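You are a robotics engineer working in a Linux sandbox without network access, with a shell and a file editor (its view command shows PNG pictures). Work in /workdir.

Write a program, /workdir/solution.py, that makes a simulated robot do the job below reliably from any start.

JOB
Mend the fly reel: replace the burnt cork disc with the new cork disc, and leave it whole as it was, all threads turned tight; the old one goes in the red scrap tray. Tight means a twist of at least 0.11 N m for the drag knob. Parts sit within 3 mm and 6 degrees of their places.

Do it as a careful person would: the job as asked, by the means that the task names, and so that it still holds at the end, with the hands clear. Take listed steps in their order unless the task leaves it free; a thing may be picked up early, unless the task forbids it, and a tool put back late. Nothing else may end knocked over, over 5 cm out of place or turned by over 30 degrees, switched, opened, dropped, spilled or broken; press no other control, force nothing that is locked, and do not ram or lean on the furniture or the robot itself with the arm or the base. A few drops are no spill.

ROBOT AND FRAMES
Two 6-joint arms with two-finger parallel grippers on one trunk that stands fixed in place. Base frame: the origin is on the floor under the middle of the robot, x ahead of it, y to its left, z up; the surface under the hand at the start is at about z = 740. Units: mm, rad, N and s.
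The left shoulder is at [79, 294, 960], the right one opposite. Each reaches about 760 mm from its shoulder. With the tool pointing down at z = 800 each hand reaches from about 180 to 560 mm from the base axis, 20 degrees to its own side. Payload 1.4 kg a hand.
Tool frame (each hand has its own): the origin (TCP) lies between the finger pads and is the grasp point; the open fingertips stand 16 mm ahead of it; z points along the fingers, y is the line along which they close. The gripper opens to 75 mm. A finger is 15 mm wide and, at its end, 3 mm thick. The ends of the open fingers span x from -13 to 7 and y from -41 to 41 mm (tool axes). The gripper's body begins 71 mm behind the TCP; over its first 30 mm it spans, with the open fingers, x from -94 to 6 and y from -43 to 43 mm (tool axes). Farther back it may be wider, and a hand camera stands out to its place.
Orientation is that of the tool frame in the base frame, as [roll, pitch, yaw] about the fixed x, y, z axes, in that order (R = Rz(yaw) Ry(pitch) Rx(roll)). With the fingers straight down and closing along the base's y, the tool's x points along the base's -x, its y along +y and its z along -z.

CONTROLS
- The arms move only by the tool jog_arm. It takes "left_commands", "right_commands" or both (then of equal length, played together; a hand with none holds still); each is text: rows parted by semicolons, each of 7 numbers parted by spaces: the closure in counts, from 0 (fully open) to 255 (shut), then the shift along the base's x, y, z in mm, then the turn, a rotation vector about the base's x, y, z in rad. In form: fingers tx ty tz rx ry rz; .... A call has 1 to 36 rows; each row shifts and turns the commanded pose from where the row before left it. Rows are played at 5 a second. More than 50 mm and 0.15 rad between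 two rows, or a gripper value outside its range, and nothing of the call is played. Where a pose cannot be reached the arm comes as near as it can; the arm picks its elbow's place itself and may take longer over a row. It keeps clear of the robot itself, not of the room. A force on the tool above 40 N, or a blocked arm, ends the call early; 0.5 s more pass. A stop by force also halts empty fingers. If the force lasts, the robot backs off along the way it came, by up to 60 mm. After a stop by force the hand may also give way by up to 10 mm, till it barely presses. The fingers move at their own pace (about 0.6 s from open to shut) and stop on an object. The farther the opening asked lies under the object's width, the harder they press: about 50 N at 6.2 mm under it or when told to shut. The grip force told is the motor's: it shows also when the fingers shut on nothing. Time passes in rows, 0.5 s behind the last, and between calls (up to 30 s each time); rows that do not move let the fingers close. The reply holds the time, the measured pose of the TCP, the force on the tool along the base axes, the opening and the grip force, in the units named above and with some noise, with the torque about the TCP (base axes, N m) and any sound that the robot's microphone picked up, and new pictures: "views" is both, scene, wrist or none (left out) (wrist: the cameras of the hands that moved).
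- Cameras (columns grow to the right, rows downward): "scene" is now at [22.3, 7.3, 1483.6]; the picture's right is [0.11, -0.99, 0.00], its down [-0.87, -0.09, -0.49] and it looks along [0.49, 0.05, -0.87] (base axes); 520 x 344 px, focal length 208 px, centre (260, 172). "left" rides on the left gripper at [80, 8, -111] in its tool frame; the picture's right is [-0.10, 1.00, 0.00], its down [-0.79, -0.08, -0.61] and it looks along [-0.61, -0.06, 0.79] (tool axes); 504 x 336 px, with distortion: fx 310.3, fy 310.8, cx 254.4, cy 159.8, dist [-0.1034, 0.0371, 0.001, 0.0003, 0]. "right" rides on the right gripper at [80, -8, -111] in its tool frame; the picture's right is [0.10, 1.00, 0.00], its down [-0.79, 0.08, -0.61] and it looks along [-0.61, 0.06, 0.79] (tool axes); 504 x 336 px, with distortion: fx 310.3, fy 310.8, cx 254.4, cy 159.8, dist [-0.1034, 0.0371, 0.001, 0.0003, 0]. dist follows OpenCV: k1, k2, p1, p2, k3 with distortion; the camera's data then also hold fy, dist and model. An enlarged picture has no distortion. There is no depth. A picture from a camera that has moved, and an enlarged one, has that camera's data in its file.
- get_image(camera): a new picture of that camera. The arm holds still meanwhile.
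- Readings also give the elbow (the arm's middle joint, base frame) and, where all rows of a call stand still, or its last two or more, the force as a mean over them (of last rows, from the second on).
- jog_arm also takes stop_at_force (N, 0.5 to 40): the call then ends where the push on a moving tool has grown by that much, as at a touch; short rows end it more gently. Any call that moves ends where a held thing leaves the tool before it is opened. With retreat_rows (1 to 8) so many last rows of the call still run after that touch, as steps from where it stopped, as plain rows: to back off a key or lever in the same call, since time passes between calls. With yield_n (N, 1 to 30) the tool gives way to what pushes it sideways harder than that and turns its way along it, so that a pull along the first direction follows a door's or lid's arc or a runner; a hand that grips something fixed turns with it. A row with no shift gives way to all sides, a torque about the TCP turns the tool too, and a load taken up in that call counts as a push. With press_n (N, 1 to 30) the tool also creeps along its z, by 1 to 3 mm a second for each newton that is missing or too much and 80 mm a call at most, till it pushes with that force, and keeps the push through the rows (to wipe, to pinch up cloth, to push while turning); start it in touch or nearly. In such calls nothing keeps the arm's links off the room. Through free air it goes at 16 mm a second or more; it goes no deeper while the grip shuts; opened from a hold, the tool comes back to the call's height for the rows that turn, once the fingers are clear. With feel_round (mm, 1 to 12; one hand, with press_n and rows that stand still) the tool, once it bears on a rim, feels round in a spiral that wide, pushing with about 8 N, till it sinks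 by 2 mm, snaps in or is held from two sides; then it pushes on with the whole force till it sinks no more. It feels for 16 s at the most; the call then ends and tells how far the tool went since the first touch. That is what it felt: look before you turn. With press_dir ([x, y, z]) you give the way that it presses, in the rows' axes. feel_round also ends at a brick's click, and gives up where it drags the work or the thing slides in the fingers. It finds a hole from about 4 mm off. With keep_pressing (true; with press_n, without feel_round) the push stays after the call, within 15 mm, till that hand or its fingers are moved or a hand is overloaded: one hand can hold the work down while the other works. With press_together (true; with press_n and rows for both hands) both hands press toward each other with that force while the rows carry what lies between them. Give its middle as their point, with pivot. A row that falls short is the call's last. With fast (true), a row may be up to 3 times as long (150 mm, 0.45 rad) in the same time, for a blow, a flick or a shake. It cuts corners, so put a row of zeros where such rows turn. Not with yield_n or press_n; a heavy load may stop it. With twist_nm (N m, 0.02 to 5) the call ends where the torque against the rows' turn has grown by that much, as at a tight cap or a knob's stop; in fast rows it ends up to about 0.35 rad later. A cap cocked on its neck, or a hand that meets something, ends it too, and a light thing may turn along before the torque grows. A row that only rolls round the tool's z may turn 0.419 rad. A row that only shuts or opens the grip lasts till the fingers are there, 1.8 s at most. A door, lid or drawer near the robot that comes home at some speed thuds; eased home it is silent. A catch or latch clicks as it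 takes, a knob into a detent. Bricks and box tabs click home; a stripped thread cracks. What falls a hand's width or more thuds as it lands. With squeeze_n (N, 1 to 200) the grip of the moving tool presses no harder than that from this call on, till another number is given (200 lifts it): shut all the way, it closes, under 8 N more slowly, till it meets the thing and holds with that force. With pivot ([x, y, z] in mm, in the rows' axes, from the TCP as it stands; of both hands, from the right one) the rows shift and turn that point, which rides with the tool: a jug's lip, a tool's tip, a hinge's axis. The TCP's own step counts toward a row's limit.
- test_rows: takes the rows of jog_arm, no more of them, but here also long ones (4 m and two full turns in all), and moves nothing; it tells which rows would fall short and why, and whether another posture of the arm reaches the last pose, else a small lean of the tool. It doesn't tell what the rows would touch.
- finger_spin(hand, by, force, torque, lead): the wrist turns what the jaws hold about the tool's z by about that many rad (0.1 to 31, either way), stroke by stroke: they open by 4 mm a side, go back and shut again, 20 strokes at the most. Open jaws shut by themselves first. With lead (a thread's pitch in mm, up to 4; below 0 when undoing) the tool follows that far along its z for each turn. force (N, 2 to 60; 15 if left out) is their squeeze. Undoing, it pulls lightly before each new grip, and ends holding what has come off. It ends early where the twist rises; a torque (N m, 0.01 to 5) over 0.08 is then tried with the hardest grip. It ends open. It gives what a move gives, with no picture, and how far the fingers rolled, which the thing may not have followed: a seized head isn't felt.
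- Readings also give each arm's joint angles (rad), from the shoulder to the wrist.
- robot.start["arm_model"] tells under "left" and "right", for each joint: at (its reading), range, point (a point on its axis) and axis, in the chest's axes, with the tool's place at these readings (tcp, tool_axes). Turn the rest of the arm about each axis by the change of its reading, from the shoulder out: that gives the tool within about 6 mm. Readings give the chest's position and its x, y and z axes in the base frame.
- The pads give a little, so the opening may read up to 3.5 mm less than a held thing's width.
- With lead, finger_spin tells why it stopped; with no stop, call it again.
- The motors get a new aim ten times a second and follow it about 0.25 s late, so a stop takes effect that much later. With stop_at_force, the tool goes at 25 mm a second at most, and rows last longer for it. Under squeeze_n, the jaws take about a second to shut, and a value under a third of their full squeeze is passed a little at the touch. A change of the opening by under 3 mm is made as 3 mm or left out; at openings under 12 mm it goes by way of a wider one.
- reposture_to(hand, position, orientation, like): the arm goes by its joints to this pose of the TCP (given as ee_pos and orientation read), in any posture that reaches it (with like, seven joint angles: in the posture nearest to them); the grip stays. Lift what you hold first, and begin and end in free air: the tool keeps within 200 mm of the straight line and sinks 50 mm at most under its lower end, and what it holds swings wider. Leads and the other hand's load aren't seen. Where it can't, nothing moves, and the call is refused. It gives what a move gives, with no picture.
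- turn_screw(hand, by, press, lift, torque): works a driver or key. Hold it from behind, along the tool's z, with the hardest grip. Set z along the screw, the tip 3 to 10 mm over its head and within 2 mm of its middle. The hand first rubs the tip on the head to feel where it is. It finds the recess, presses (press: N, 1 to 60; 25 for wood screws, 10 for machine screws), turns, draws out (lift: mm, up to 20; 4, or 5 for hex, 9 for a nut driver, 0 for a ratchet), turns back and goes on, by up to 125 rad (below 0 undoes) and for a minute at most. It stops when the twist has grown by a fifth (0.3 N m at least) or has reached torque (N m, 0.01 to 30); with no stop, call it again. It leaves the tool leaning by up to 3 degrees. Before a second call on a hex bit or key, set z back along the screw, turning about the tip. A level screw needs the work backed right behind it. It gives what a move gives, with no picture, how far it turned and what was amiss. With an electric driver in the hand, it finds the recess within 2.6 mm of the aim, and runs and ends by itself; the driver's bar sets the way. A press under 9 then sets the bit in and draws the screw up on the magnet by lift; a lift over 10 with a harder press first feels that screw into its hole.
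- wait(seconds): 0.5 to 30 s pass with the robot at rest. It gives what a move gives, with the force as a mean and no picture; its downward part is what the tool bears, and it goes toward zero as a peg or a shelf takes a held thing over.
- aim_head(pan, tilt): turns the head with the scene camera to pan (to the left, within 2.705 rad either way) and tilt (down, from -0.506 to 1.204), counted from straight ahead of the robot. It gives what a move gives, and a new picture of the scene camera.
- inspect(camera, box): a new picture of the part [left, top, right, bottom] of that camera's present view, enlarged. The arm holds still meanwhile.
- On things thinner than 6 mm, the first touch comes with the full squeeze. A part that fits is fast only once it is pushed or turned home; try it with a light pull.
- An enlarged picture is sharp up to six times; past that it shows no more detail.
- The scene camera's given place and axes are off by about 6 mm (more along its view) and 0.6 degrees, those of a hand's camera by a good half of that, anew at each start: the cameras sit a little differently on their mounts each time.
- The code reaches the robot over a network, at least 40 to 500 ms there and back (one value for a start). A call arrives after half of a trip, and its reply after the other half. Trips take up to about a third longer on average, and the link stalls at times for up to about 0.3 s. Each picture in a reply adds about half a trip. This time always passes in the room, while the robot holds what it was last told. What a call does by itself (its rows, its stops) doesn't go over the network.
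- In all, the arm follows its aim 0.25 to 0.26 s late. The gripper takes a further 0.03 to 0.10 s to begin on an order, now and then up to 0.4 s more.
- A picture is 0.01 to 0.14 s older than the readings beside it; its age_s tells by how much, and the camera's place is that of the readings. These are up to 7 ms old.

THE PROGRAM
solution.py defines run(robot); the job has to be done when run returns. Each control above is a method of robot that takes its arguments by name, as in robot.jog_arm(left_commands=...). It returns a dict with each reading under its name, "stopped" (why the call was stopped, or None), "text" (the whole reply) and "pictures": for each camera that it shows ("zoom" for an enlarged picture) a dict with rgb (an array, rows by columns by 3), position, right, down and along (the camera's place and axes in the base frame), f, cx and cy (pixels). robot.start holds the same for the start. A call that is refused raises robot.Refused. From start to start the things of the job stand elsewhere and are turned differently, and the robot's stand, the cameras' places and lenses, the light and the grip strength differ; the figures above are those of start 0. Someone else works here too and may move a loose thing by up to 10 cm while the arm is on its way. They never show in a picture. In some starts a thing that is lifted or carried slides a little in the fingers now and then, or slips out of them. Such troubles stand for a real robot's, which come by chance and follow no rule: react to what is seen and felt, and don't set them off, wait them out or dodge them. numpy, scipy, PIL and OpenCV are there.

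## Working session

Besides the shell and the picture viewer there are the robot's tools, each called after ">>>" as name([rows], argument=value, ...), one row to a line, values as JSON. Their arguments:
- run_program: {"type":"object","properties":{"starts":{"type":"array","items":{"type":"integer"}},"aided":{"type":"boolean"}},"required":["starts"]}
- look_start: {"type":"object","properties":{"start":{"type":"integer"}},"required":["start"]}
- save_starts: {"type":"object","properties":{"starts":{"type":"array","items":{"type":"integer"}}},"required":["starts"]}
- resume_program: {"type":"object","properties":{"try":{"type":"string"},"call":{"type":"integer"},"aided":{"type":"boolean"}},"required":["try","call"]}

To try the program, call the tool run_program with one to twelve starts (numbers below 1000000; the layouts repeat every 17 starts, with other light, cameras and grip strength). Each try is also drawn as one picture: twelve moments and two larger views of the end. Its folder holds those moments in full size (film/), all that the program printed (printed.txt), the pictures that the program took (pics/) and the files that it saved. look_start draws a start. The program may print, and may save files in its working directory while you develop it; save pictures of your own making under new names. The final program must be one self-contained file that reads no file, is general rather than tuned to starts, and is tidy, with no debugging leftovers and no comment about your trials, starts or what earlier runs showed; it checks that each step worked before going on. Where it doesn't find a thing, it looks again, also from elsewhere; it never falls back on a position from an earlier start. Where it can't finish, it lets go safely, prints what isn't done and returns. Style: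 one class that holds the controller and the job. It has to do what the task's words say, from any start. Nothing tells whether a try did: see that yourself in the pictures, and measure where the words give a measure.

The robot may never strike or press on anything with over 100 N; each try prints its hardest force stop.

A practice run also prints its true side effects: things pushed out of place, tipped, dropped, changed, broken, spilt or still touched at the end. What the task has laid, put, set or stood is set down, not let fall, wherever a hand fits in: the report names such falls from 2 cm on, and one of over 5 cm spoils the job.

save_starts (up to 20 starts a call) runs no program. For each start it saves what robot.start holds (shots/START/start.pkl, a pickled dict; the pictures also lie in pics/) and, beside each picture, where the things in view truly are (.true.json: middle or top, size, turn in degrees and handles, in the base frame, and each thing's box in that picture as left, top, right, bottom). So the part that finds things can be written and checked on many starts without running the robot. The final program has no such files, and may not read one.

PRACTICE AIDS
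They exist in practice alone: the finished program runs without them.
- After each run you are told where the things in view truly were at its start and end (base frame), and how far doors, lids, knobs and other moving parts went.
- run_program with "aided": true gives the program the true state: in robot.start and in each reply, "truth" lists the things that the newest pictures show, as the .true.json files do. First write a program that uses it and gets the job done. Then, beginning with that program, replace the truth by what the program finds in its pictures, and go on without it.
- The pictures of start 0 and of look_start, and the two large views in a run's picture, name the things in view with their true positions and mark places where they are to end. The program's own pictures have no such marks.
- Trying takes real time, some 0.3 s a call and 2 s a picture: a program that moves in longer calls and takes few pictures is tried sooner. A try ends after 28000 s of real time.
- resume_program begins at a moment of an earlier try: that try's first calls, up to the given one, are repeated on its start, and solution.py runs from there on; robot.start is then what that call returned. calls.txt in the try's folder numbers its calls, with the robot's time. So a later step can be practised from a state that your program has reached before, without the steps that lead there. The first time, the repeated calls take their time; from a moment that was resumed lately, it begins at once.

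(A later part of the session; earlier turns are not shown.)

```bash
cd /workdir && sed -n 380,760p dev/job.py
```

```text
        result, sight = np.zeros(len(points), bool), eye - points
        for x, y, radius, low, high in solids:
            offset = points[:, :2] - [x, y]
            a, b = (sight[:, :2] ** 2).sum(1) + 1e-9, (offset * sight[:, :2]).sum(1)
            square = b * b - a * ((offset ** 2).sum(1) - (radius - 0.25) ** 2)
            root = np.sqrt(np.maximum(square, 0))
            levels = (np.array([[low + 0.25], [high - 0.25]]) - points[:, 2]) / sight[:, 2]
            enter = np.maximum(np.maximum((-b - root) / a, levels.min(0)), 0)
            result |= (square > 0) & (np.minimum((root - b) / a, levels.max(0)) > enter)
        return result

    def outline(self, view, shape, frame):
        """Points on the visible edges of a shape, with their pixels and the edges' normals in the picture."""
        eye = carry(inv(frame), view['camera'][:3, 3])
        density = view['f'] / norm(eye) / 5
        points, tangents = [], []
        for x, y, radius, z in shape.get('rings', ()):
            count = int(np.clip(2 * np.pi * radius * density, 10, 200))
            angle = np.arange(count) * 2 * np.pi / count
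            points.append([x, y, z] + radius * np.c_[np.cos(angle), np.sin(angle), 0 * angle])
            tangents.append(np.c_[-np.sin(angle), np.cos(angle), 0 * angle])
        lines = [np.array(line, float) for line in shape.get('lines', ())]
        for radius, low, high in shape.get('flanks', ()):
            for side in (-1, 1):
                angle = np.arctan2(eye[1], eye[0]) + side * np.arccos(min(1, radius / norm(eye[:2])))
                lines.append(np.array([[radius * np.cos(angle), radius * np.sin(angle), z] for z in (low, high)]))
        for line in lines:
            for a, b in zip(line[:-1], line[1:]):
                count = int(max(2, norm(b - a) * density))
                points.append(a + np.outer((np.arange(count) + 0.5) / count, b - a))
                tangents.append(np.tile((b - a) / norm(b - a), (count, 1)))
        points, tangents = np.vstack(points), np.vstack(tangents)
        seen = ~self.hidden(points, eye, shape.get('solids', ()))
        world = carry(frame, points[seen])
        pixels = self.project(view, world)
        along = self.project(view, carry(frame, points[seen] + 0.1 * tangents[seen])) - pixels
        return world, pixels, along[:, ::-1] * [-1, 1] / norm(along, axis=1)[:, None]

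    def search(self, view, shape, frame, radius, levels=(0,)):
        """The level shift of a shape, within a radius, at which most of its edges meet edges of the picture."""
        if 'layers' not in view:
            gx, gy = view['slopes']
            layers = []
            for angle in np.arange(12) * np.pi / 12:
                c, s = np.float32(np.cos(angle)), np.float32(np.sin(angle))
                layer = np.clip((norm(gx * c + gy * s, axis=2) - 2 * norm(gy * c - gx * s, axis=2)) / 6, 0, 1)
                layers.append(np.pad(cv2.GaussianBlur(cv2.dilate(layer, np.ones((3, 3))), (0, 0), 1.5) * view['free'], 1))
            view['layers'] = np.array(layers)
        layers = view['layers']
        step = 2.5 * norm(frame[:3, 3] - view['camera'][:3, 3]) / view['f']
        tiles = int(np.ceil(radius / 35))
        half = radius / tiles
        axis = np.linspace(-half, half, 2 * int(half / step) + 3)
        shifts = np.stack(np.meshgrid(axis, axis, levels), -1).reshape(-1, 3)
        best, result = -1, frame
        for i, j in np.ndindex(tiles, tiles):
            middle = shifted(frame, np.array([2 * i + 1 - tiles, 2 * j + 1 - tiles, 0]) * half)
            world, _, normals = self.outline(view, shape, middle)
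            every = len(world) // 120 + 1
            bins = np.round(np.arctan2(normals[::every, 1], normals[::every, 0]) * 12 / np.pi).astype(int) % 12
            pixels = self.project(view, world[::every] + shifts[:, None])
            pixels = np.clip(pixels + 1, 0, np.array(layers.shape[:0:-1]) - 1).astype(int)
            votes = layers[bins, pixels[..., 1], pixels[..., 0]].mean(1)
            if votes.max() > best:
                best, result = votes.max(), shifted(middle, shifts[votes.argmax()])
        return result, best

    def refine(self, view, shape, frame, spread, reaches=(6, 5, 4, 3, 2, 2), visible=0.2):
        """Fits a shape's pose to the edges near it; gives it with the share of the outline that is met."""
        height, width = view['free'].shape
        moved, prior = np.zeros(6), np.diag(1 / np.array(spread) ** 2)
        for reach in reaches:
            world, pixels, normals = self.outline(view, shape, frame)
            total = len(world)
            keep = np.all((pixels > 3) & (pixels < [width - 4, height - 4]), axis=1)
            keep[keep] = view['free'][pixels[keep, 1].astype(int), pixels[keep, 0].astype(int)] > 0
            world, pixels, normals = world[keep], pixels[keep], normals[keep]
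            if len(world) < visible * total:
                return frame, 0.0
            steps = np.arange(-reach, reach + 0.01, 0.25)
            spots = (pixels[:, None] + steps[:, None] * normals[:, None] - 0.5).astype(np.float32)
            gx, gy = (cv2.remap(slope, spots[..., 0], spots[..., 1], cv2.INTER_CUBIC, borderMode=cv2.BORDER_REPLICATE)
                      for slope in view['slopes'])
            nx, ny = normals.T[:, :, None, None]
            across, along = norm(gx * nx + gy * ny, axis=2), norm(gx * ny - gy * nx, axis=2)
            peak = (across >= np.roll(across, 1, 1)) & (across > np.roll(across, -1, 1)) & (across > np.maximum(2 * along, 2.5))
            peak[:, [0, -1]] = False
            merit = peak * np.minimum(across, 15) * np.exp(-0.5 * (steps / (0.6 * reach)) ** 2)
            miss, found = steps[merit.argmax(1)], merit.max(1) > 0
            local = carry(inv(view['camera']), world)
            pull = np.c_[normals, -(normals * local[:, :2]).sum(1) / local[:, 2]] * view['f'] / local[:, 2:]
            pull = pull @ view['camera'][:3, :3].T
            jacobian, step = np.c_[pull, np.cross(world - frame[:3, 3], pull)], np.zeros(6)
            for _ in range(6):
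                weight = found / (1 + ((miss - jacobian @ step) * 4 / reach) ** 2)
                step = np.linalg.solve(jacobian.T @ (jacobian * weight[:, None]) + prior, jacobian.T @ (weight * miss) - prior @ moved)
            moved += step
            frame = pose(turn(step[3:]) @ frame[:3, :3], frame[:3, 3] + step[:3])
        return frame, float(np.mean(found & (abs(miss - jacobian @ step) < 1.2)))

    def handle_side(self, view, shape, frame, seat):
        """Of the ten turns at which the spool's holes look alike, the one that has the black handle in its place."""
        patch = np.array([(35.1 + x, y, seat + 44.3) for x in (-2.5, 0, 2.5) for y in (-2.5, 0, 2.5)])
        turns, shades = [frame @ upright((0, 0, 0), angle) for angle in np.arange(10) * np.pi / 5], []
        for turned in turns:
            u, v = np.clip(self.project(view, carry(turned, patch)), 0, np.array(view['free'].shape[::-1]) - 1).astype(int).T
            red, green, _ = np.median(view['rgb'][v, u], axis=0)
            seen = view['free'][v, u] & ~self.hidden(patch, carry(inv(turned), view['camera'][:3, 3]), shape['solids'])
            shades.append(green + 2 * abs(green - red) if seen.mean() > 0.7 else np.inf)
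        return turns[np.argmin(shades)] if 1.5 * min(shades) + 10 < shades[0] < np.inf else frame

    def seat(self, name):
        """The height of a part on the spindle; the topmost one may stand over its place."""
        return PARTS[name]['seat'] + (self.rise if name == self.stack[-1] else 0)

    def shape(self, name):
        """The shape of a thing; that of the reel holds what is on its spindle."""
        if name != 'reel':
            return PARTS[name]['shape']
        whole = dict(rings=FRAME['rings'][:1], solids=[]) if 'spool' in self.stack else dict(FRAME)
        for part in self.stack:
            shape, seat = PARTS[part]['shape'], self.seat(part)
            whole['solids'] = whole['solids'] + [(x, y, r, low + seat, high + seat) for x, y, r, low, high in shape['solids']]
            if part == 'spool' or 'spool' not in self.stack:
                whole['rings'] = whole['rings'] + [(x, y, r, z + seat) for x, y, r, z in shape['rings']]
        return whole

    def shows_spool(self, name):
        return name == 'spool' or name == 'reel' and 'spool' in self.stack

    def turns(self, name):
        """The turns that have to be tried for a thing that may stand any way round."""
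        if self.shows_spool(name):
            return np.radians(range(-15, 16, 6))
        return np.radians(range(0, 360, 9) if name == 'reel' else [0])

    def fit(self, view, name, frame, doubt, levels=(-2, 0, 2), tilt=0.002, turned=False):
        """Searches for a thing round a pose and refines the best places; gives its pose and the fit's quality."""
        if name == 'tray':
            return self.red_tray(view)
        shape = self.shape(name)
        if turned:
            trials = [self.search(view, shape, frame @ upright((0, 0, 0), angle), doubt) for angle in self.turns(name)]
            frame, doubt = max(trials, key=lambda trial: trial[1])[0], min(doubt, 12)
        spread = (5, 5, 3, tilt, tilt, 0.1)
        fits = [self.refine(view, shape, self.search(view, shape, frame, doubt, [level])[0], spread) for level in levels]
        found, quality = max(fits, key=lambda fit: fit[1])
        if self.shows_spool(name):
            found = self.handle_side(view, shape, found, self.seat('spool') if name == 'reel' else 0)
            found, quality = self.refine(view, shape, found, spread, (3, 2, 2))
        return found, quality

    def plan(self, view, level=0.0):
        """A picture as if seen from straight above, for things at this height; black where it shows nothing."""
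        pixels = (self.project(view, GRID + UP * level) - 0.5).astype(np.float32)
        picture = cv2.GaussianBlur(view['rgb'], (0, 0), 0.8) * view['free'][..., None]
        return cv2.remap(picture, pixels[..., 0], pixels[..., 1], cv2.INTER_LINEAR)

    def red_tray(self, view):
        """The pose at which a red patch matches the tray's outline best, and the match's quality."""
        red, green, blue = self.plan(view, 16).astype(np.float32).transpose(2, 0, 1) + 5
        patch = ((red > 1.6 * green) & (blue > 0.75 * green)).astype(np.float32)
        x, y = np.mgrid[-34:35, -34:35] * CELL
        matches = []
        for angle in np.radians(range(0, 180, 6)):
            out = np.maximum(abs(x * np.cos(angle) + y * np.sin(angle)) - 55, abs(y * np.cos(angle) - x * np.sin(angle)) - 45)
            votes = cv2.filter2D(patch, -1, ((out < 0) - 1.0 * ((out > 2) & (out < 12))) / (out < 0).sum(), borderType=cv2.BORDER_CONSTANT)
            matches.append((upright(GRID.reshape(-1, 3)[votes.argmax()], angle), float(votes.max())))
        return max(matches, key=lambda match: match[1])

    def look(self, name, doubt=5.0, **options):
        """Looks for a thing near its last known place with the hand's camera; gives the view with its pose, or None."""
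        guess = self.places[name]
        view = self.past_held(self.enlarge(guess[:3, 3] + UP * (28 if name in ('reel', 'spool') else 8), RADIUS[name] + 3 + doubt))
        found, quality = self.fit(view, name, guess, doubt, **options)
        if quality < SURE + 0.1 and len(self.turns(name)) > 1:
            found, quality = max((found, quality), self.fit(view, name, guess, doubt, turned=True, **options), key=lambda fit: fit[1])
        self.seen(name, view, found, quality)  #DEV
        if quality < SURE:
            return None
        self.places[name] = upright(found[:3, 3], yaw_of(found))
        if name == 'reel' and not self.shows_spool(name):
            self.frame_yaw = yaw_of(found)
        return dict(view, found=found)

    def watch(self, name, doubt=5.0, **options):
        """As look, for a thing that has to be there."""
        view = self.look(name, doubt, **options)
        if view is None:
            raise RuntimeError(f'the {name} is no longer where it was')
        return view

    # ---- the table as the head sees it

    def survey(self):
        """Takes a picture of the table and maps how much free room there is round each place."""
        self.head = self.given_camera(self.call('aim_head', pan=0, tilt=1.1)['pictures']['scene'])
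        view = self.enlarge(np.array([400, 0, TABLE]), 380, scene=True)
        plan = self.plan(view)
        tones = np.log(plan + 15.0) @ np.array([[0.58, 0.58, 0.58], [1.6, -1.6, 0], [0, -1.6, 1.6]]).T
        steps = norm(cv2.morphologyEx(tones, cv2.MORPH_GRADIENT, np.ones((3, 3))), axis=2)
        even = ((steps < 0.22) & (plan.max(2) > 0)).astype(np.uint8)
        _, labels, sizes, _ = cv2.connectedComponentsWithStats(cv2.erode(even, np.ones((7, 7))), connectivity=4)
        table = cv2.dilate((labels == 1 + sizes[1:, cv2.CC_STAT_AREA].argmax()).astype(np.uint8), np.ones((7, 7)))
        _, labels, sizes, _ = cv2.connectedComponentsWithStats(1 - cv2.morphologyEx(table, cv2.MORPH_CLOSE, np.ones((2, 2))))
        table = (labels == 0) | (sizes[labels, cv2.CC_STAT_AREA] < 25)
        self.room = CELL * cv2.distanceTransform(np.pad(table.astype(np.uint8), 1), cv2.DIST_L2, 5)[1:-1, 1:-1]
        return view

    def candidates(self, name, view, level):
        """The places at which the head's picture of the table looks most like a thing."""
        if name == 'tray':
            return [self.red_tray(view)[0]]
        shape, turns, trials = self.shape(name), self.turns(name), []
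        if name == 'reel' and not self.shows_spool(name):
            shape, turns = dict(rings=shape['rings'], solids=shape['solids']), [0]
        for i in range(14, GRID.shape[0], 28):
            for j in range(14, GRID.shape[1], 28):
                if self.room[i, j] < 45:
                    trials += [self.search(view, shape, upright(GRID[i, j] + UP * level, angle), 14 * CELL) for angle in turns]
        taken = [frame for other, frame in self.places.items() if other in PARTS and other != name and other not in self.stack]
        best = []
        for frame, _ in sorted(trials, key=lambda trial: -trial[1]):
            if all(norm((frame - other)[:2, 3]) > 30 for other in best + taken):
                best.append(frame)
        return best[:4]

    def spot(self, name, view, level=0.0):
        """Finds a thing anywhere on the table: the likeliest places of the head's picture are enlarged and fitted."""
        best = SURE
        for frame in self.candidates(name, view, level):
            close = self.enlarge(frame[:3, 3] + UP * 15, RADIUS[name] + 40, scene=True)
            found, quality = self.fit(close, name, frame, 12, (0,), turned=True)
            self.seen(f'scene {name}', close, found, quality)  #DEV
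            if quality > best:
                best, self.places[name] = quality, upright(np.r_[found[:2, 3], TABLE + level], yaw_of(found))
        return best > SURE

    def free_place(self, name, hands):
        """A free place for a part, near the reel and within reach of these hands."""
        room = self.room
        for other, frame in self.places.items():
            if other != name and other not in self.stack:
                room = np.minimum(room, norm(GRID[..., :2] - frame[:2, 3], axis=2) - RADIUS[other] - 4)
        need = max(45, RADIUS[name] + 12)
        cost = norm(GRID - self.places['reel'][:3, 3], axis=2) + 1.5 * np.clip(need + 20 - room, 0, None) + 20 * np.clip(need - room, 0, None)
        for hand in hands:
            away = self.away(hand, GRID)
            cost += 0.3 * away + 1.5 * np.clip(away - 455, 0, None) + 20 * np.clip(abs(away - 365) - 135, 0, None)
        self.p('   free place', name, GRID.reshape(-1, 3)[cost.argmin()], room.ravel()[cost.argmin()])  #DEV
        return GRID.reshape(-1, 3)[cost.argmin()]

    # ---- calibration

    def find_mount(self):
        """Takes the camera's place on the hand from its picture of the fingers."""
        view = self.enlarge(self.tool()[:3, 3], 52)
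        view['free'][:] = 1
        shape = dict(lines=[(FINGER + [0, self.gap() / 2, 0]) * [1, side, 1] for side in (-1, 1)])
        guess = self.search(view, shape, view['tool'], 14, range(-10, 11, 2))[0]
        seen, quality = self.refine(view, shape, guess, (4, 4, 4, 0.003, 0.003, 0.003))
        self.mount[self.hand] = inv(seen) @ view['camera']
        self.p('mount', quality, (self.mount[self.hand] - self.given_mount[self.hand])[:3, 3])  #DEV

    def learn(self, sightings):
        """Fits the joints' offsets and the arm's shift so that all sightings show one reel, level on the table."""
        hand = self.hand
        for _ in range(3):
            rows, misses = [], []
            first = self.true_chain(sightings[0][0])[0] @ sightings[0][1]
            weight = 1 / np.array([0.7, 0.7, 0.6, 0.003, 0.003, 0.004])
            for angles, seen in sightings:
                tool, axes, points = self.true_chain(angles)
                reel = tool @ seen
                block = np.c_[np.c_[np.cross(axes, reel[:3, 3] - points), axes].T, np.eye(6, 3), -np.eye(6)[:, [0, 1, 5]]]
                rows.append(block * weight[:, None])
                misses.append(weight * np.r_[first[:2, 3] - reel[:2, 3], TABLE - reel[2, 3], np.cross(reel[:3, 2], UP)[:2],
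                                             wrap(yaw_of(first) - yaw_of(reel))])
            tool, axes, points = self.true_chain(sightings[0][0])
            rows.append(np.c_[np.cross(axes, tool[:3, 3] - points).T, np.eye(3, 6)] / 7)
            misses.append((self.chain(sightings[0][0])[0] - tool)[:3, 3] / 7)
            spread = np.array([0.008, 0.007, 0.01, 0.045, 0.04, 0.045, 20, 20, 5, 100, 100, 100])
            rows.append(np.diag(1 / spread))
            misses.append(np.r_[[0, -0.003, 0.014, 0, 0, 0] - self.offsets[hand], -self.shift[hand], 0, 0, 0] / spread)
            step = np.linalg.lstsq(np.vstack(rows), np.concatenate(misses), rcond=None)[0]
            self.offsets[hand], self.shift[hand] = self.offsets[hand] + step[:6], self.shift[hand] + step[6:9]
        return self.true_chain(sightings[-1][0])[0] @ sightings[-1][1]

    def over(self, place, height, roll=0.0, lean=0.0):
        """A tool pose that points at a place from above, or as near to it as the arm reaches."""
        out, lean = self.bearing(place), max(lean, self.lean_for(place))
        for back in range(0, 400, 10):
            spot = place[:2] - (back + (height - 40) * np.tan(lean) * np.cos(roll)) * np.array([np.cos(out), np.sin(out)])
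            tool = self.downward(np.r_[spot, TABLE + height], out + roll / (1 + back / 100), lean * np.cos(roll))
            if self.posture(tool, 0.8) is not None:
                return tool
        raise RuntimeError(f'the {self.hand} hand does not get near {place.round()}')

    def calibrate(self, hand):
        """Learns an arm's errors from several views of the reel, and ties its frame to the one in use."""
        self.use(hand)
        self.offsets[hand], self.shift[hand] = np.zeros(6), np.zeros(3)
        known, sightings = self.places['reel'], []
        self.travel(self.over(known[:3, 3], 130))
        self.find_mount()
        for height, roll, lean in ((130, 0, 0), (100, 1.2, 0), (100, -1.2, 0), (100, 0, 0.35), (95, 0, 0)):
            self.travel(self.over(self.places['reel'][:3, 3], height, roll, lean))
            view = self.watch('reel', 15 if sightings else 35, levels=(-8, -4, 0, 4, 8), tilt=0.05)
            sightings.append((view['angles'], inv(view['tool']) @ view['found']))
            found = self.learn(sightings)
            self.places['reel'] = upright(found[:3, 3], yaw_of(found))
        scatter = max(norm((self.true_chain(angles)[0] @ seen - found)[:3, 3]) for angles, seen in sightings)
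        self.p('   cal', round(scatter, 2), found[:3, 3], np.degrees(self.offsets[hand]), self.shift[hand], (known - found)[:2, 3])  #DEV
        if scatter > 7:
            raise RuntimeError(f'the {hand} camera\'s views of the reel do not agree')
        if norm((known - found)[:2, 3]) < 30:
            self.shift[hand] = self.shift[hand] + (known - found)[:3, 3] * [1, 1, 0]
            self.places['reel'][:2, 3] = known[:2, 3]

    def calibrate_both(self):
        for hand in sorted(self.hands, key=lambda hand: hand == self.nearest('reel')):
            if hand not in self.calibrated:
                self.calibrate(hand)
                self.calibrated.add(hand)

    # ---- handling parts

    def stance(self, place, wish=None):
        """The heading nearest to the wished one with which the arm works at a place."""
        out = self.bearing(place)
        roll = 0.0 if wish is None else np.clip(wrap(wish - out), -1.7, 1.7)
        for other in sorted([roll, *np.linspace(-1.5, 1.5, 13)], key=lambda other: abs(other - roll)):
            tools = [self.downward(np.r_[place[:2], TABLE + height], out + other, self.lean) for height in (15, 118)]
            if all(self.posture(tool, 0.5) is not None for tool in tools):
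                return out + other
        raise RuntimeError(f'the {self.hand} hand does not reach {place.round()}')

    def beside(self, place, height, back=0.0, aside=0.0):
        """A tool pose from which the camera sees a place past the fingers and their load."""
        return self.over(place + turn(UP * self.bearing(place)) @ [-back, aside, 0], height)

    def sighted(self, name):
        """Goes to where a thing was last seen and tells if it is there."""
        place = self.places[name][:3, 3]
        side = np.sign(wrap(self.bearing(self.tool()[:3, 3]) - self.bearing(place)))
        self.travel(self.beside(place, self.cruise(), *((20, 85 * side) if self.held == 'spool' else ())))
        return self.look(name, 25) is not None

    def find(self, name):
        """Makes sure of a thing's place; if it has been moved, looks round with the hand's camera, then the head's."""
        known = self.places[name]
        if self.sighted(name):
            return
        for back, aside in ((60, 70), (60, -70), (140, 0), (-20, 0)):
            self.travel(self.beside(known[:3, 3], 150, back, aside))
            if self.look(name, 120, levels=(-4, 0, 6)) and self.sighted(name):
                return
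            self.places[name] = known
        self.park()
        if not (self.spot(name, self.survey(), known[2, 3] - TABLE) and self.sighted(name)):
            raise RuntimeError(f'the {name} is not to be seen')

    def lying(self, name):
        """The last known pose of a part, on the reel or off it."""
        if name not in self.stack:
            return self.places[name]
        return shifted(self.places['reel'], UP * self.seat(name))

    def gripping(self, name, heading):
        """The tool pose that has the ends of the fingers on both sides of a part."""
        place = self.lying(name)[:3, 3] + UP * (PARTS[name]['grip'] - 12 + 5 * self.lean)
        return self.downward(place, heading, self.lean) @ upright((0, 0, -12))

    def close_in(self, name, heading, clears=(20, 0)):
        """Brings the open fingers round a part, with a look after each step."""
        for clear in clears:
            for _ in range(4):
                self.settle(shifted(self.gripping(name, heading), UP * clear), 0.9 + clear / 20)
                view = self.watch('reel' if name in self.stack else name)
                miss = (self.gripping(name, heading) - view['tool'])[:3, 3] + UP * clear
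                if norm(miss[:2]) < 1.4 + clear / 15 and abs(miss[2]) < 1.8 + clear / 5:
```

```bash
cd /workdir && sed -n 760,1100p dev/job.py; cat dev/devtail.py; cat dev/build.sh
```

```text
                if norm(miss[:2]) < 1.4 + clear / 15 and abs(miss[2]) < 1.8 + clear / 5:
                    break
        return view

    def grip(self, name, squeeze):
        self.fingers(0, squeeze_n=squeeze)
        self.show('gripped')  #DEV
        if abs(self.gap() + 1 - PARTS[name]['width']) > 4:
            raise RuntimeError(f'the fingers have missed the {name}')

    def check_hold(self):
        """Measures how the held part sits in the fingers, and tells if it sits straight."""
        view = self.enlarge(carry(self.tool() @ self.hold, UP * PARTS[self.held]['grip'] / 2), RADIUS[self.held] + 12)
        found, quality = self.fit(view, self.held, view['tool'] @ self.hold, 6, (-9, -6, -3, 0, 2), tilt=0.004)
        self.seen('held ' + self.held, view, found, quality)  #DEV
        if quality >= SURE:
            self.hold = inv(view['tool']) @ found
        return quality >= SURE

    def pick(self, name, hand, goal):
        """Lifts a part off the table or the spindle, in a grip with which the hand also reaches the goal."""
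        self.use(hand)
        self.p('PICK', name, self.hand)  #DEV
        self.fingers(PARTS[name]['width'] + 13)
        self.find('reel' if name in self.stack else name)
        frame = self.lying(name)
        self.lean = self.lean_for(frame[:3, 3], goal)
        wish = self.bearing(frame[:3, 3])
        if name == 'spool':
            wish += 0 if self.frame_yaw is None else wrap(yaw_of(frame) - self.frame_yaw) / 2
            askew = wrap(2 * (wish - yaw_of(frame))) / 2
            wish += np.clip(askew, -0.6, 0.6) - askew
        self.close_in(name, self.stance(frame[:3, 3], wish))
        self.grip(name, PARTS[name]['squeeze'])
        tool = self.tool()
        self.held, self.hold = name, inv(tool) @ self.lying(name)
        self.hold[1, 3] = 0
        if name in self.stack:
            self.stack.pop()
            self.rise = 0.0
            if name == 'knob':
                self.try_knob(tool)
        for level in np.linspace(self.tool()[2, 3], TABLE + self.cruise(), 4)[1:]:
            self.move(shifted(tool, UP * (level - tool[2, 3])), 7)
        self.tr(name, 'frame')  #DEV
        if not self.check_hold():
            raise RuntimeError(f'the {name} does not sit straight in the fingers')

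    def try_knob(self, tool):
        """Lifts the gripped knob a little; sets it back if the reel comes along."""
        level = self.places['reel'][2, 3]
        self.lift(tool[2, 3] - TABLE + 11, 4)
        view = self.look('reel', levels=(0, 4, 8, 12), tilt=0.02)
        if view is None or view['found'][2, 3] > level + 3.5:
            self.move(tool, 3)
            self.let_go()
            self.places['reel'][2, 3] = level
            self.stack.append('knob')
            self.rise = THREAD - 1
            raise RuntimeError('the knob is still on its thread')

    def holding(self, place, heading):
        """The tool pose that has the held part level at a place."""
        tool = inv(self.hold)
        return upright(place, heading - self.heading(tool)) @ tool

    def let_go(self):
        """Presses the held part home, opens the fingers and draws them up."""
        angles, name = self.read_angles(), self.held
        self.play(self.steps([self.loaded(angles, push) for push in (0, 0.7, 1.4, 2, 2.5, 2.5)]))
        self.show('pressed')  #DEV
        frame = self.tool() @ self.hold
        self.play(self.steps([self.loaded(angles, push) for push in (2.5, 1.5, 1)]))
        self.held, self.places[name] = None, upright(frame[:3, 3], yaw_of(frame))
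        self.fingers(PARTS[name]['width'] + 8)
        self.move(shifted(self.tool(), UP * 25), 8)

    def lay(self, place):
        """Sets the held part down at a place."""
        name = self.held
        self.p('LAY', name, place)  #DEV
        heading = self.stance(place, self.heading(self.tool()))
        self.travel(self.holding(np.r_[place[:2], TABLE + SPINDLE + 12], heading))
        straight = self.check_hold()
        if self.lower(place, heading, (45, 25, 10), 6):
            self.move(self.holding(place, heading), 4)
        elif straight:
            self.room[norm(GRID - place, axis=2) < 60] = 0
            raise RuntimeError(f'something is in the way of the {name}')
        self.let_go()
        self.watch(name, 8)
        self.tr(name)  #DEV

    def lower(self, place, heading, heights, slack):
        """Lowers the held part over a place, step by step, and tells if it has got to the last of the heights."""
        for height in heights:
            for _ in range(2):
                self.move(self.holding(place + UP * height, heading), slack)
                self.p(f'   down {height:.0f}', (self.tool() @ self.hold)[:3, 3] - place, self.now[self.hand + '_ft_force'])  #DEV
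                if (self.tool() @ self.hold)[2, 3] - place[2] < height + slack:
                    break
            else:
                return False
        return True

    def check_rim(self):
        """Takes the reel's place from the little of its frame that shows past the held spool."""
        view = self.past_held(self.enlarge(self.places['reel'][:3, 3], 70))
        found, quality = self.refine(view, self.shape('reel'), self.places['reel'], (1, 1, 0.3, 1e-4, 1e-4, 0.02), (10, 8, 6, 4, 3, 2), 0.04)
        self.seen('reel', view, found, quality)  #DEV
        if quality > SURE - 0.15:
            self.places['reel'] = upright(found[:3, 3], yaw_of(found))
        elif quality:
            raise RuntimeError('the reel is no longer where it was')

    def put_on(self):
        """Slides the held part down the spindle, turned as it was on the frame; feels round where it catches."""
        name = self.held
        self.p('PUT ON', name)  #DEV
        self.find('reel')
        reel = self.places['reel']
        heading = self.stance(reel[:3, 3], self.heading(reel @ inv(self.hold)) if name in ('plate', 'spool') else None)
        self.settle(self.holding(reel[:3, 3] + UP * (SPINDLE + 12), heading), 2)
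        if name == 'spool':
            self.check_rim()
        else:
            self.watch('reel')
        if not self.check_hold():
            raise RuntimeError(f'the {name} does not sit straight in the fingers')
        rise = THREAD if name == 'knob' else 0.0
        seat = PARTS[name]['seat'] + rise
        for x, y in ((0, 0), (0, -1.8), (0, 1.8), (1.8, 0), (-1.8, 0)):
            place = carry(self.places['reel'], np.array([x, y, 0]))
            top = (self.tool() @ self.hold)[2, 3] - place[2]
            heights = [height for height in (66, 62, 57, 49, 40, 32, 24, 16) if seat + 2 < height < top]
            if self.lower(place, heading, heights + [seat], 2.6):
                self.let_go()
                self.stack.append(name)
                self.rise = rise
                return
            self.p('   BLOCKED')  #DEV
            self.lift(self.tool()[2, 3] - TABLE + 9, 4)
        raise RuntimeError(f'the {name} does not slide down the spindle')

    def rise_of(self, name, view, rises=(0, 3, 6, 9)):
        """How far a part on the spindle stands over its seat, or None if it isn't there."""
        part, reel = PARTS[name], view['found']
        play = 0.03 if name == 'knob' else 0.15
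        fits = [self.refine(view, part['shape'], shifted(reel, reel[:3, 2] * (part['seat'] + rise)), (play, play, 3, 1e-4, 1e-4, 1e-4))
                for rise in rises]
        found, quality = max(fits, key=lambda fit: fit[1])
        self.p('   rise of', name, round((inv(reel) @ found)[2, 3] - part['seat'], 2), round(quality, 2))  #DEV
        return (inv(reel) @ found)[2, 3] - part['seat'] if quality > SURE - 0.1 else None

    def sits_well(self, name):
        """Tells from a picture if the part last put on is down on its seat and the right way round."""
        view = self.look('reel')
        if view is None:
            self.find('reel')
            view = self.watch('reel')
        rise = self.rise_of(name, view, range(0, int(SPINDLE - PARTS[name]['seat']), 3))
        self.tr(name, 'frame')  #DEV
        if rise is None:
            self.stack.pop()
            self.rise = 0.0
            return False
        if rise > (THREAD if name == 'knob' else 0) + 2.8:
            self.rise = rise
            return False
        return name != 'spool' or abs(wrap(yaw_of(view['found']) - self.frame_yaw)) < 0.06

    # ---- the knob

    def reach_knob(self, roll, clears=(0,)):
        """Brings the open fingers round the knob and measures how far it is undone."""
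        self.fingers(38)
        rise = self.rise_of('knob', self.close_in('knob', self.bearing(self.places['reel'][:3, 3]) + roll, clears))
        self.tr('knob', 'frame', 'spool')  #DEV
        if rise is None:
            raise RuntimeError('the knob is not to be seen on the spindle')
        if abs(rise - self.rise) > 2:
            self.rise = float(np.clip(rise - np.sign(rise - self.rise), 0, THREAD))

    def stroke(self, angle, push=10.0, pace=0.13):
        """Turns the knob by one stroke of the wrist; the push holds the reel still on the table."""
        self.grip('knob', 200)
        rise = np.clip(self.rise + angle / (2 * np.pi), 0, THREAD)
        torque = self.twist(angle, push, rise - self.rise, pace)
        self.rise = rise
        self.fingers(38)
        return torque

    def start_turning(self):
        """Goes to the reel with the nearer hand; gives the longest stroke that it can make there."""
        self.use(self.nearest('reel'))
        self.fingers(38)
        self.find('reel')
        self.lean = self.lean_for(self.places['reel'][:3, 3])
        return STROKE if self.lean < 0.18 else STROKE / 3

    def unscrew(self):
        stroke, spare = self.start_turning(), 5.0
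        for count in range(60):
            self.reach_knob(-stroke / 2, (0,) if count else (20, 0))
            spare -= stroke * (self.rise == THREAD)
            if spare < 0:
                return
            self.stroke(stroke)
        raise RuntimeError('the knob does not come undone')

    def tighten(self):
        """Runs the knob down, then turns it in short strokes until the reel, pressed on the table, turns along."""
        stroke, push, torques = self.start_turning(), 18.0, [0.0]
        self.reach_knob(stroke / 2, (20, 0))
        for _ in range(90):
            before, left = yaw_of(self.places['reel']), min(stroke, 2 * np.pi * self.rise)
            if left > 0.3:
                self.stroke(-left)
                self.reach_knob(min(stroke / 2, np.pi * self.rise + 0.15))
                continue
            torques.append(self.stroke(-0.3, push, 0.05))
            self.reach_knob(0.15)
            along = wrap(10 * (before - yaw_of(self.places['reel']))) / 10 > 0.08
            self.p('   TIGHT', round(np.degrees(wrap(before - yaw_of(self.places['reel']))), 1), torques[-1], round(self.rise, 2))  #DEV
            if self.rise < 0.1 and (min(torques[-2:]) > 2.2 * TIGHT or along and max(torques[-2:]) > 1.5 * TIGHT):
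                return
            push = min(push + 5 * along, 28)
        raise RuntimeError('the knob does not get tight')

    # ---- the job

    def nearest(self, *names):
        """The hand that has the least far to reach for all of these things."""
        return min(self.hands, key=lambda hand: max(self.away(hand, self.lying(name)[:3, 3]) for name in names))

    def fetch(self, name, goal):
        """Takes a part into a hand that reaches the goal, if need be by way of a place that both hands reach."""
        hand = self.nearest(name, goal)
        if max(self.away(hand, self.lying(thing)[:3, 3]) for thing in (name, goal)) > REACH and self.nearest(name) != self.nearest(goal):
            place = self.free_place(name, self.hands)
            self.pick(name, self.nearest(name), place)
            self.lay(place)
            hand = self.nearest(goal)
        self.pick(name, hand, self.places[goal][:3, 3])

    def find_things(self):
        for hand in self.hands:
            self.use(hand)
        self.park()
        view = self.survey()
        for name, level in (('reel', 0), ('new cork', 16), ('tray', 0)):
            if not self.spot(name, view, level):
                raise RuntimeError(f'the {name} is not to be seen')

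    def take_off(self, name):
        if name in self.stack:
            if name == 'knob':
                self.unscrew()
            hand = self.nearest('reel')
            place = self.free_place(name, [hand])
            self.pick(name, hand, place)
            self.lay(place)

    def throw_out(self, name):
        self.fetch(name, 'tray')
        self.find('tray')
        self.lay(self.places['tray'][:3, 3] + UP * TRAY_FLOOR)

    def fit_on(self, name):
        for _ in range(4):
            if name in self.stack and self.sits_well(name):
                return
            self.fetch(name, 'reel')
            self.put_on()
        raise RuntimeError(f'the {name} does not sit well on the spindle')

    def back_on_spindle(self, name):
        """Tells if a part that has slipped out of the fingers has come to lie on the spindle."""
        self.stack.append(name)
        self.rise = THREAD if name == 'knob' else 0.0
        if not self.sighted('reel') or self.rise_of(name, self.watch('reel')) is None:
            self.stack.pop()
            self.rise = 0.0
        return name in self.stack

    def recover(self):
        """Gets the hand clear and empty after a trouble, and looks for a part that it has lost."""
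        lost = self.held if self.lost() else None
        if lost:
            self.held, self.places[lost] = None, upright(np.r_[self.tool()[:2, 3], TABLE])
        if not self.held:
            self.fingers(PARTS[lost]['width'] + 13 if lost else min(self.gap() + 12, 75))
        self.lift(self.cruise())
        if lost: self.p('  lost', lost, self.places[lost][:3, 3], self.places['reel'][:3, 3]); self.call('get_image', camera=self.hand); self.tr(lost)  #DEV
        if self.held:
            self.lay(self.free_place(self.held, [self.hand]))
        elif lost and not (norm((self.places[lost] - self.places['reel'])[:2, 3]) < 20 and self.back_on_spindle(lost)):
            self.find(lost)

    def attempt(self, step, *arguments):
        """Does a step, and takes it up again after a trouble."""
        for count in range(TRIES):
            try:
                if count:
                    self.recover()
                return step(*arguments)
            except RuntimeError as trouble:
                self.p('TROUBLE', trouble)  #DEV
                if count == TRIES - 1:
                    raise

    def withdraw(self):
        """Leaves the hand empty and clear of everything."""
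        for step in (self.recover, self.park) if self.held else (lambda: self.fingers(min(self.gap() + 12, 75)), self.park):
            try:
                step()
            except RuntimeError as trouble:
                print(f'While withdrawing: {trouble}')

    def mend(self):
        steps = [('find the reel, the new cork and the tray', self.find_things)]
        steps += [('measure the arms', self.calibrate_both)]
        steps += [(f'take off the {name}', self.take_off, name) for name in ('knob', 'spool', 'plate')]
        steps += [('lay the burnt cork in the tray', self.throw_out, 'burnt cork')]
        steps += [(f'put on the {name}', self.fit_on, name) for name in ('new cork', 'plate', 'spool', 'knob')]
        steps += [('tighten the knob', self.tighten)]
        try:
            while steps:
                self.attempt(*steps[0][1:])
                steps.pop(0)
            self.p('DONE')  #DEV
        except RuntimeError as trouble:
            print(f'Stopped because {trouble}. Not done: ' + '; '.join(step[0] for step in steps) + '.')
        self.withdraw()


def run(robot):
    ReelMender(robot).mend()

import pickle, traceback
np.set_printoptions(precision=2,suppress=True,linewidth=200)
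class Dev(ReelMender):
    def __init__(s,robot):
        s.log=[]; s.truth={}; s.out=open('out.txt','w'); s.fits=[]; super().__init__(robot); s.note(robot.start,'start',{})
    def note(s,o,name,kw):
        for t in (o.get('truth') or []): s.truth[t['name']]=t
        s.log.append((len(s.log),name,kw,{k:(v if k!='pictures' else {c:{a:b for a,b in p.items() if a!='rgb'} for c,p in v.items()}) for k,v in o.items() if k!='text' or name!='inspect'},
          dict(offsets=dict(s.offsets),shift=dict(s.shift),mount=dict(s.mount),hand=s.hand,held=s.held,hold=s.hold,stack=list(s.stack),places=dict(s.places),head=s.head)))
    def call(s,name,**kw):
        o=super().call(name,**kw); s.note(o,name,kw)
        if o['stopped']: s.p('  STOP',name,o['stopped'])
        L=[l for l in o['text'].split('\n') if not l.startswith(('left','right','time','chest','head','stop')) and l.strip()]
        if name=='jog_arm' and L: s.p('   TEXT',L)
        return o
    def p(s,*a): print(len(s.log)-1,*a,file=s.out,flush=True)
    def show(s,tag=''):
        o=s.now; h=s.hand; T=s.tool()
        s.p(tag,'t',o['time_s'],T[:3,3],np.degrees(Rotation.from_matrix(T[:3,:3]@np.diag([-1.,1,-1])).as_euler('xyz')),'F',o[h+'_ft_force'],'T',o[h+'_torque'],'gap',o[h+'_finger_gap'],o[h+'_gripper_force'])
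    def seen(s,name,v,G,q):
        s.fits.append((len(s.log)-1,name,G,q))
        s.p('  see',name,round(q,2),G[:3,3],np.degrees(G[:2,2]),round(np.degrees(yaw_of(G)),1),*(['in tool',(inv(v['tool'])@G)[:3,3]] if 'tool' in v else []))
    def tr(s,*names): s.p('   truth',[(n,s.truth[n]['centre'],s.truth[n]['yaw'],s.truth[n]['tilt']) for n in s.truth if any(k in n for k in names) and 'centre' in s.truth[n]])
    def save(s): pickle.dump((s.log,s.fits),open('log.pkl','wb'))
    def true_pose(s,n):
        t=s.truth[n]; return upright(t['centre'][:2]+[t['foot_top_z'][0]],np.radians(t['yaw']))
def run(robot):
    d=Dev(robot)
    try: experiment(d)
    except Exception as e: traceback.print_exc(file=d.out); print(repr(e)[:90])
    finally: d.save(); d.out.flush()
def experiment(d): d.mend()
#!/bin/bash
# build.sh [experiment]  -> dev solution;  build.sh final -> clean solution
cd /workdir/dev
if [ "$1" = final ]; then grep -v '#DEV' job.py > ../solution.py; else cat job.py devtail.py $1 > ../solution.py; fi
python3 -m py_compile ../solution.py && rm -rf ../__pycache__
```

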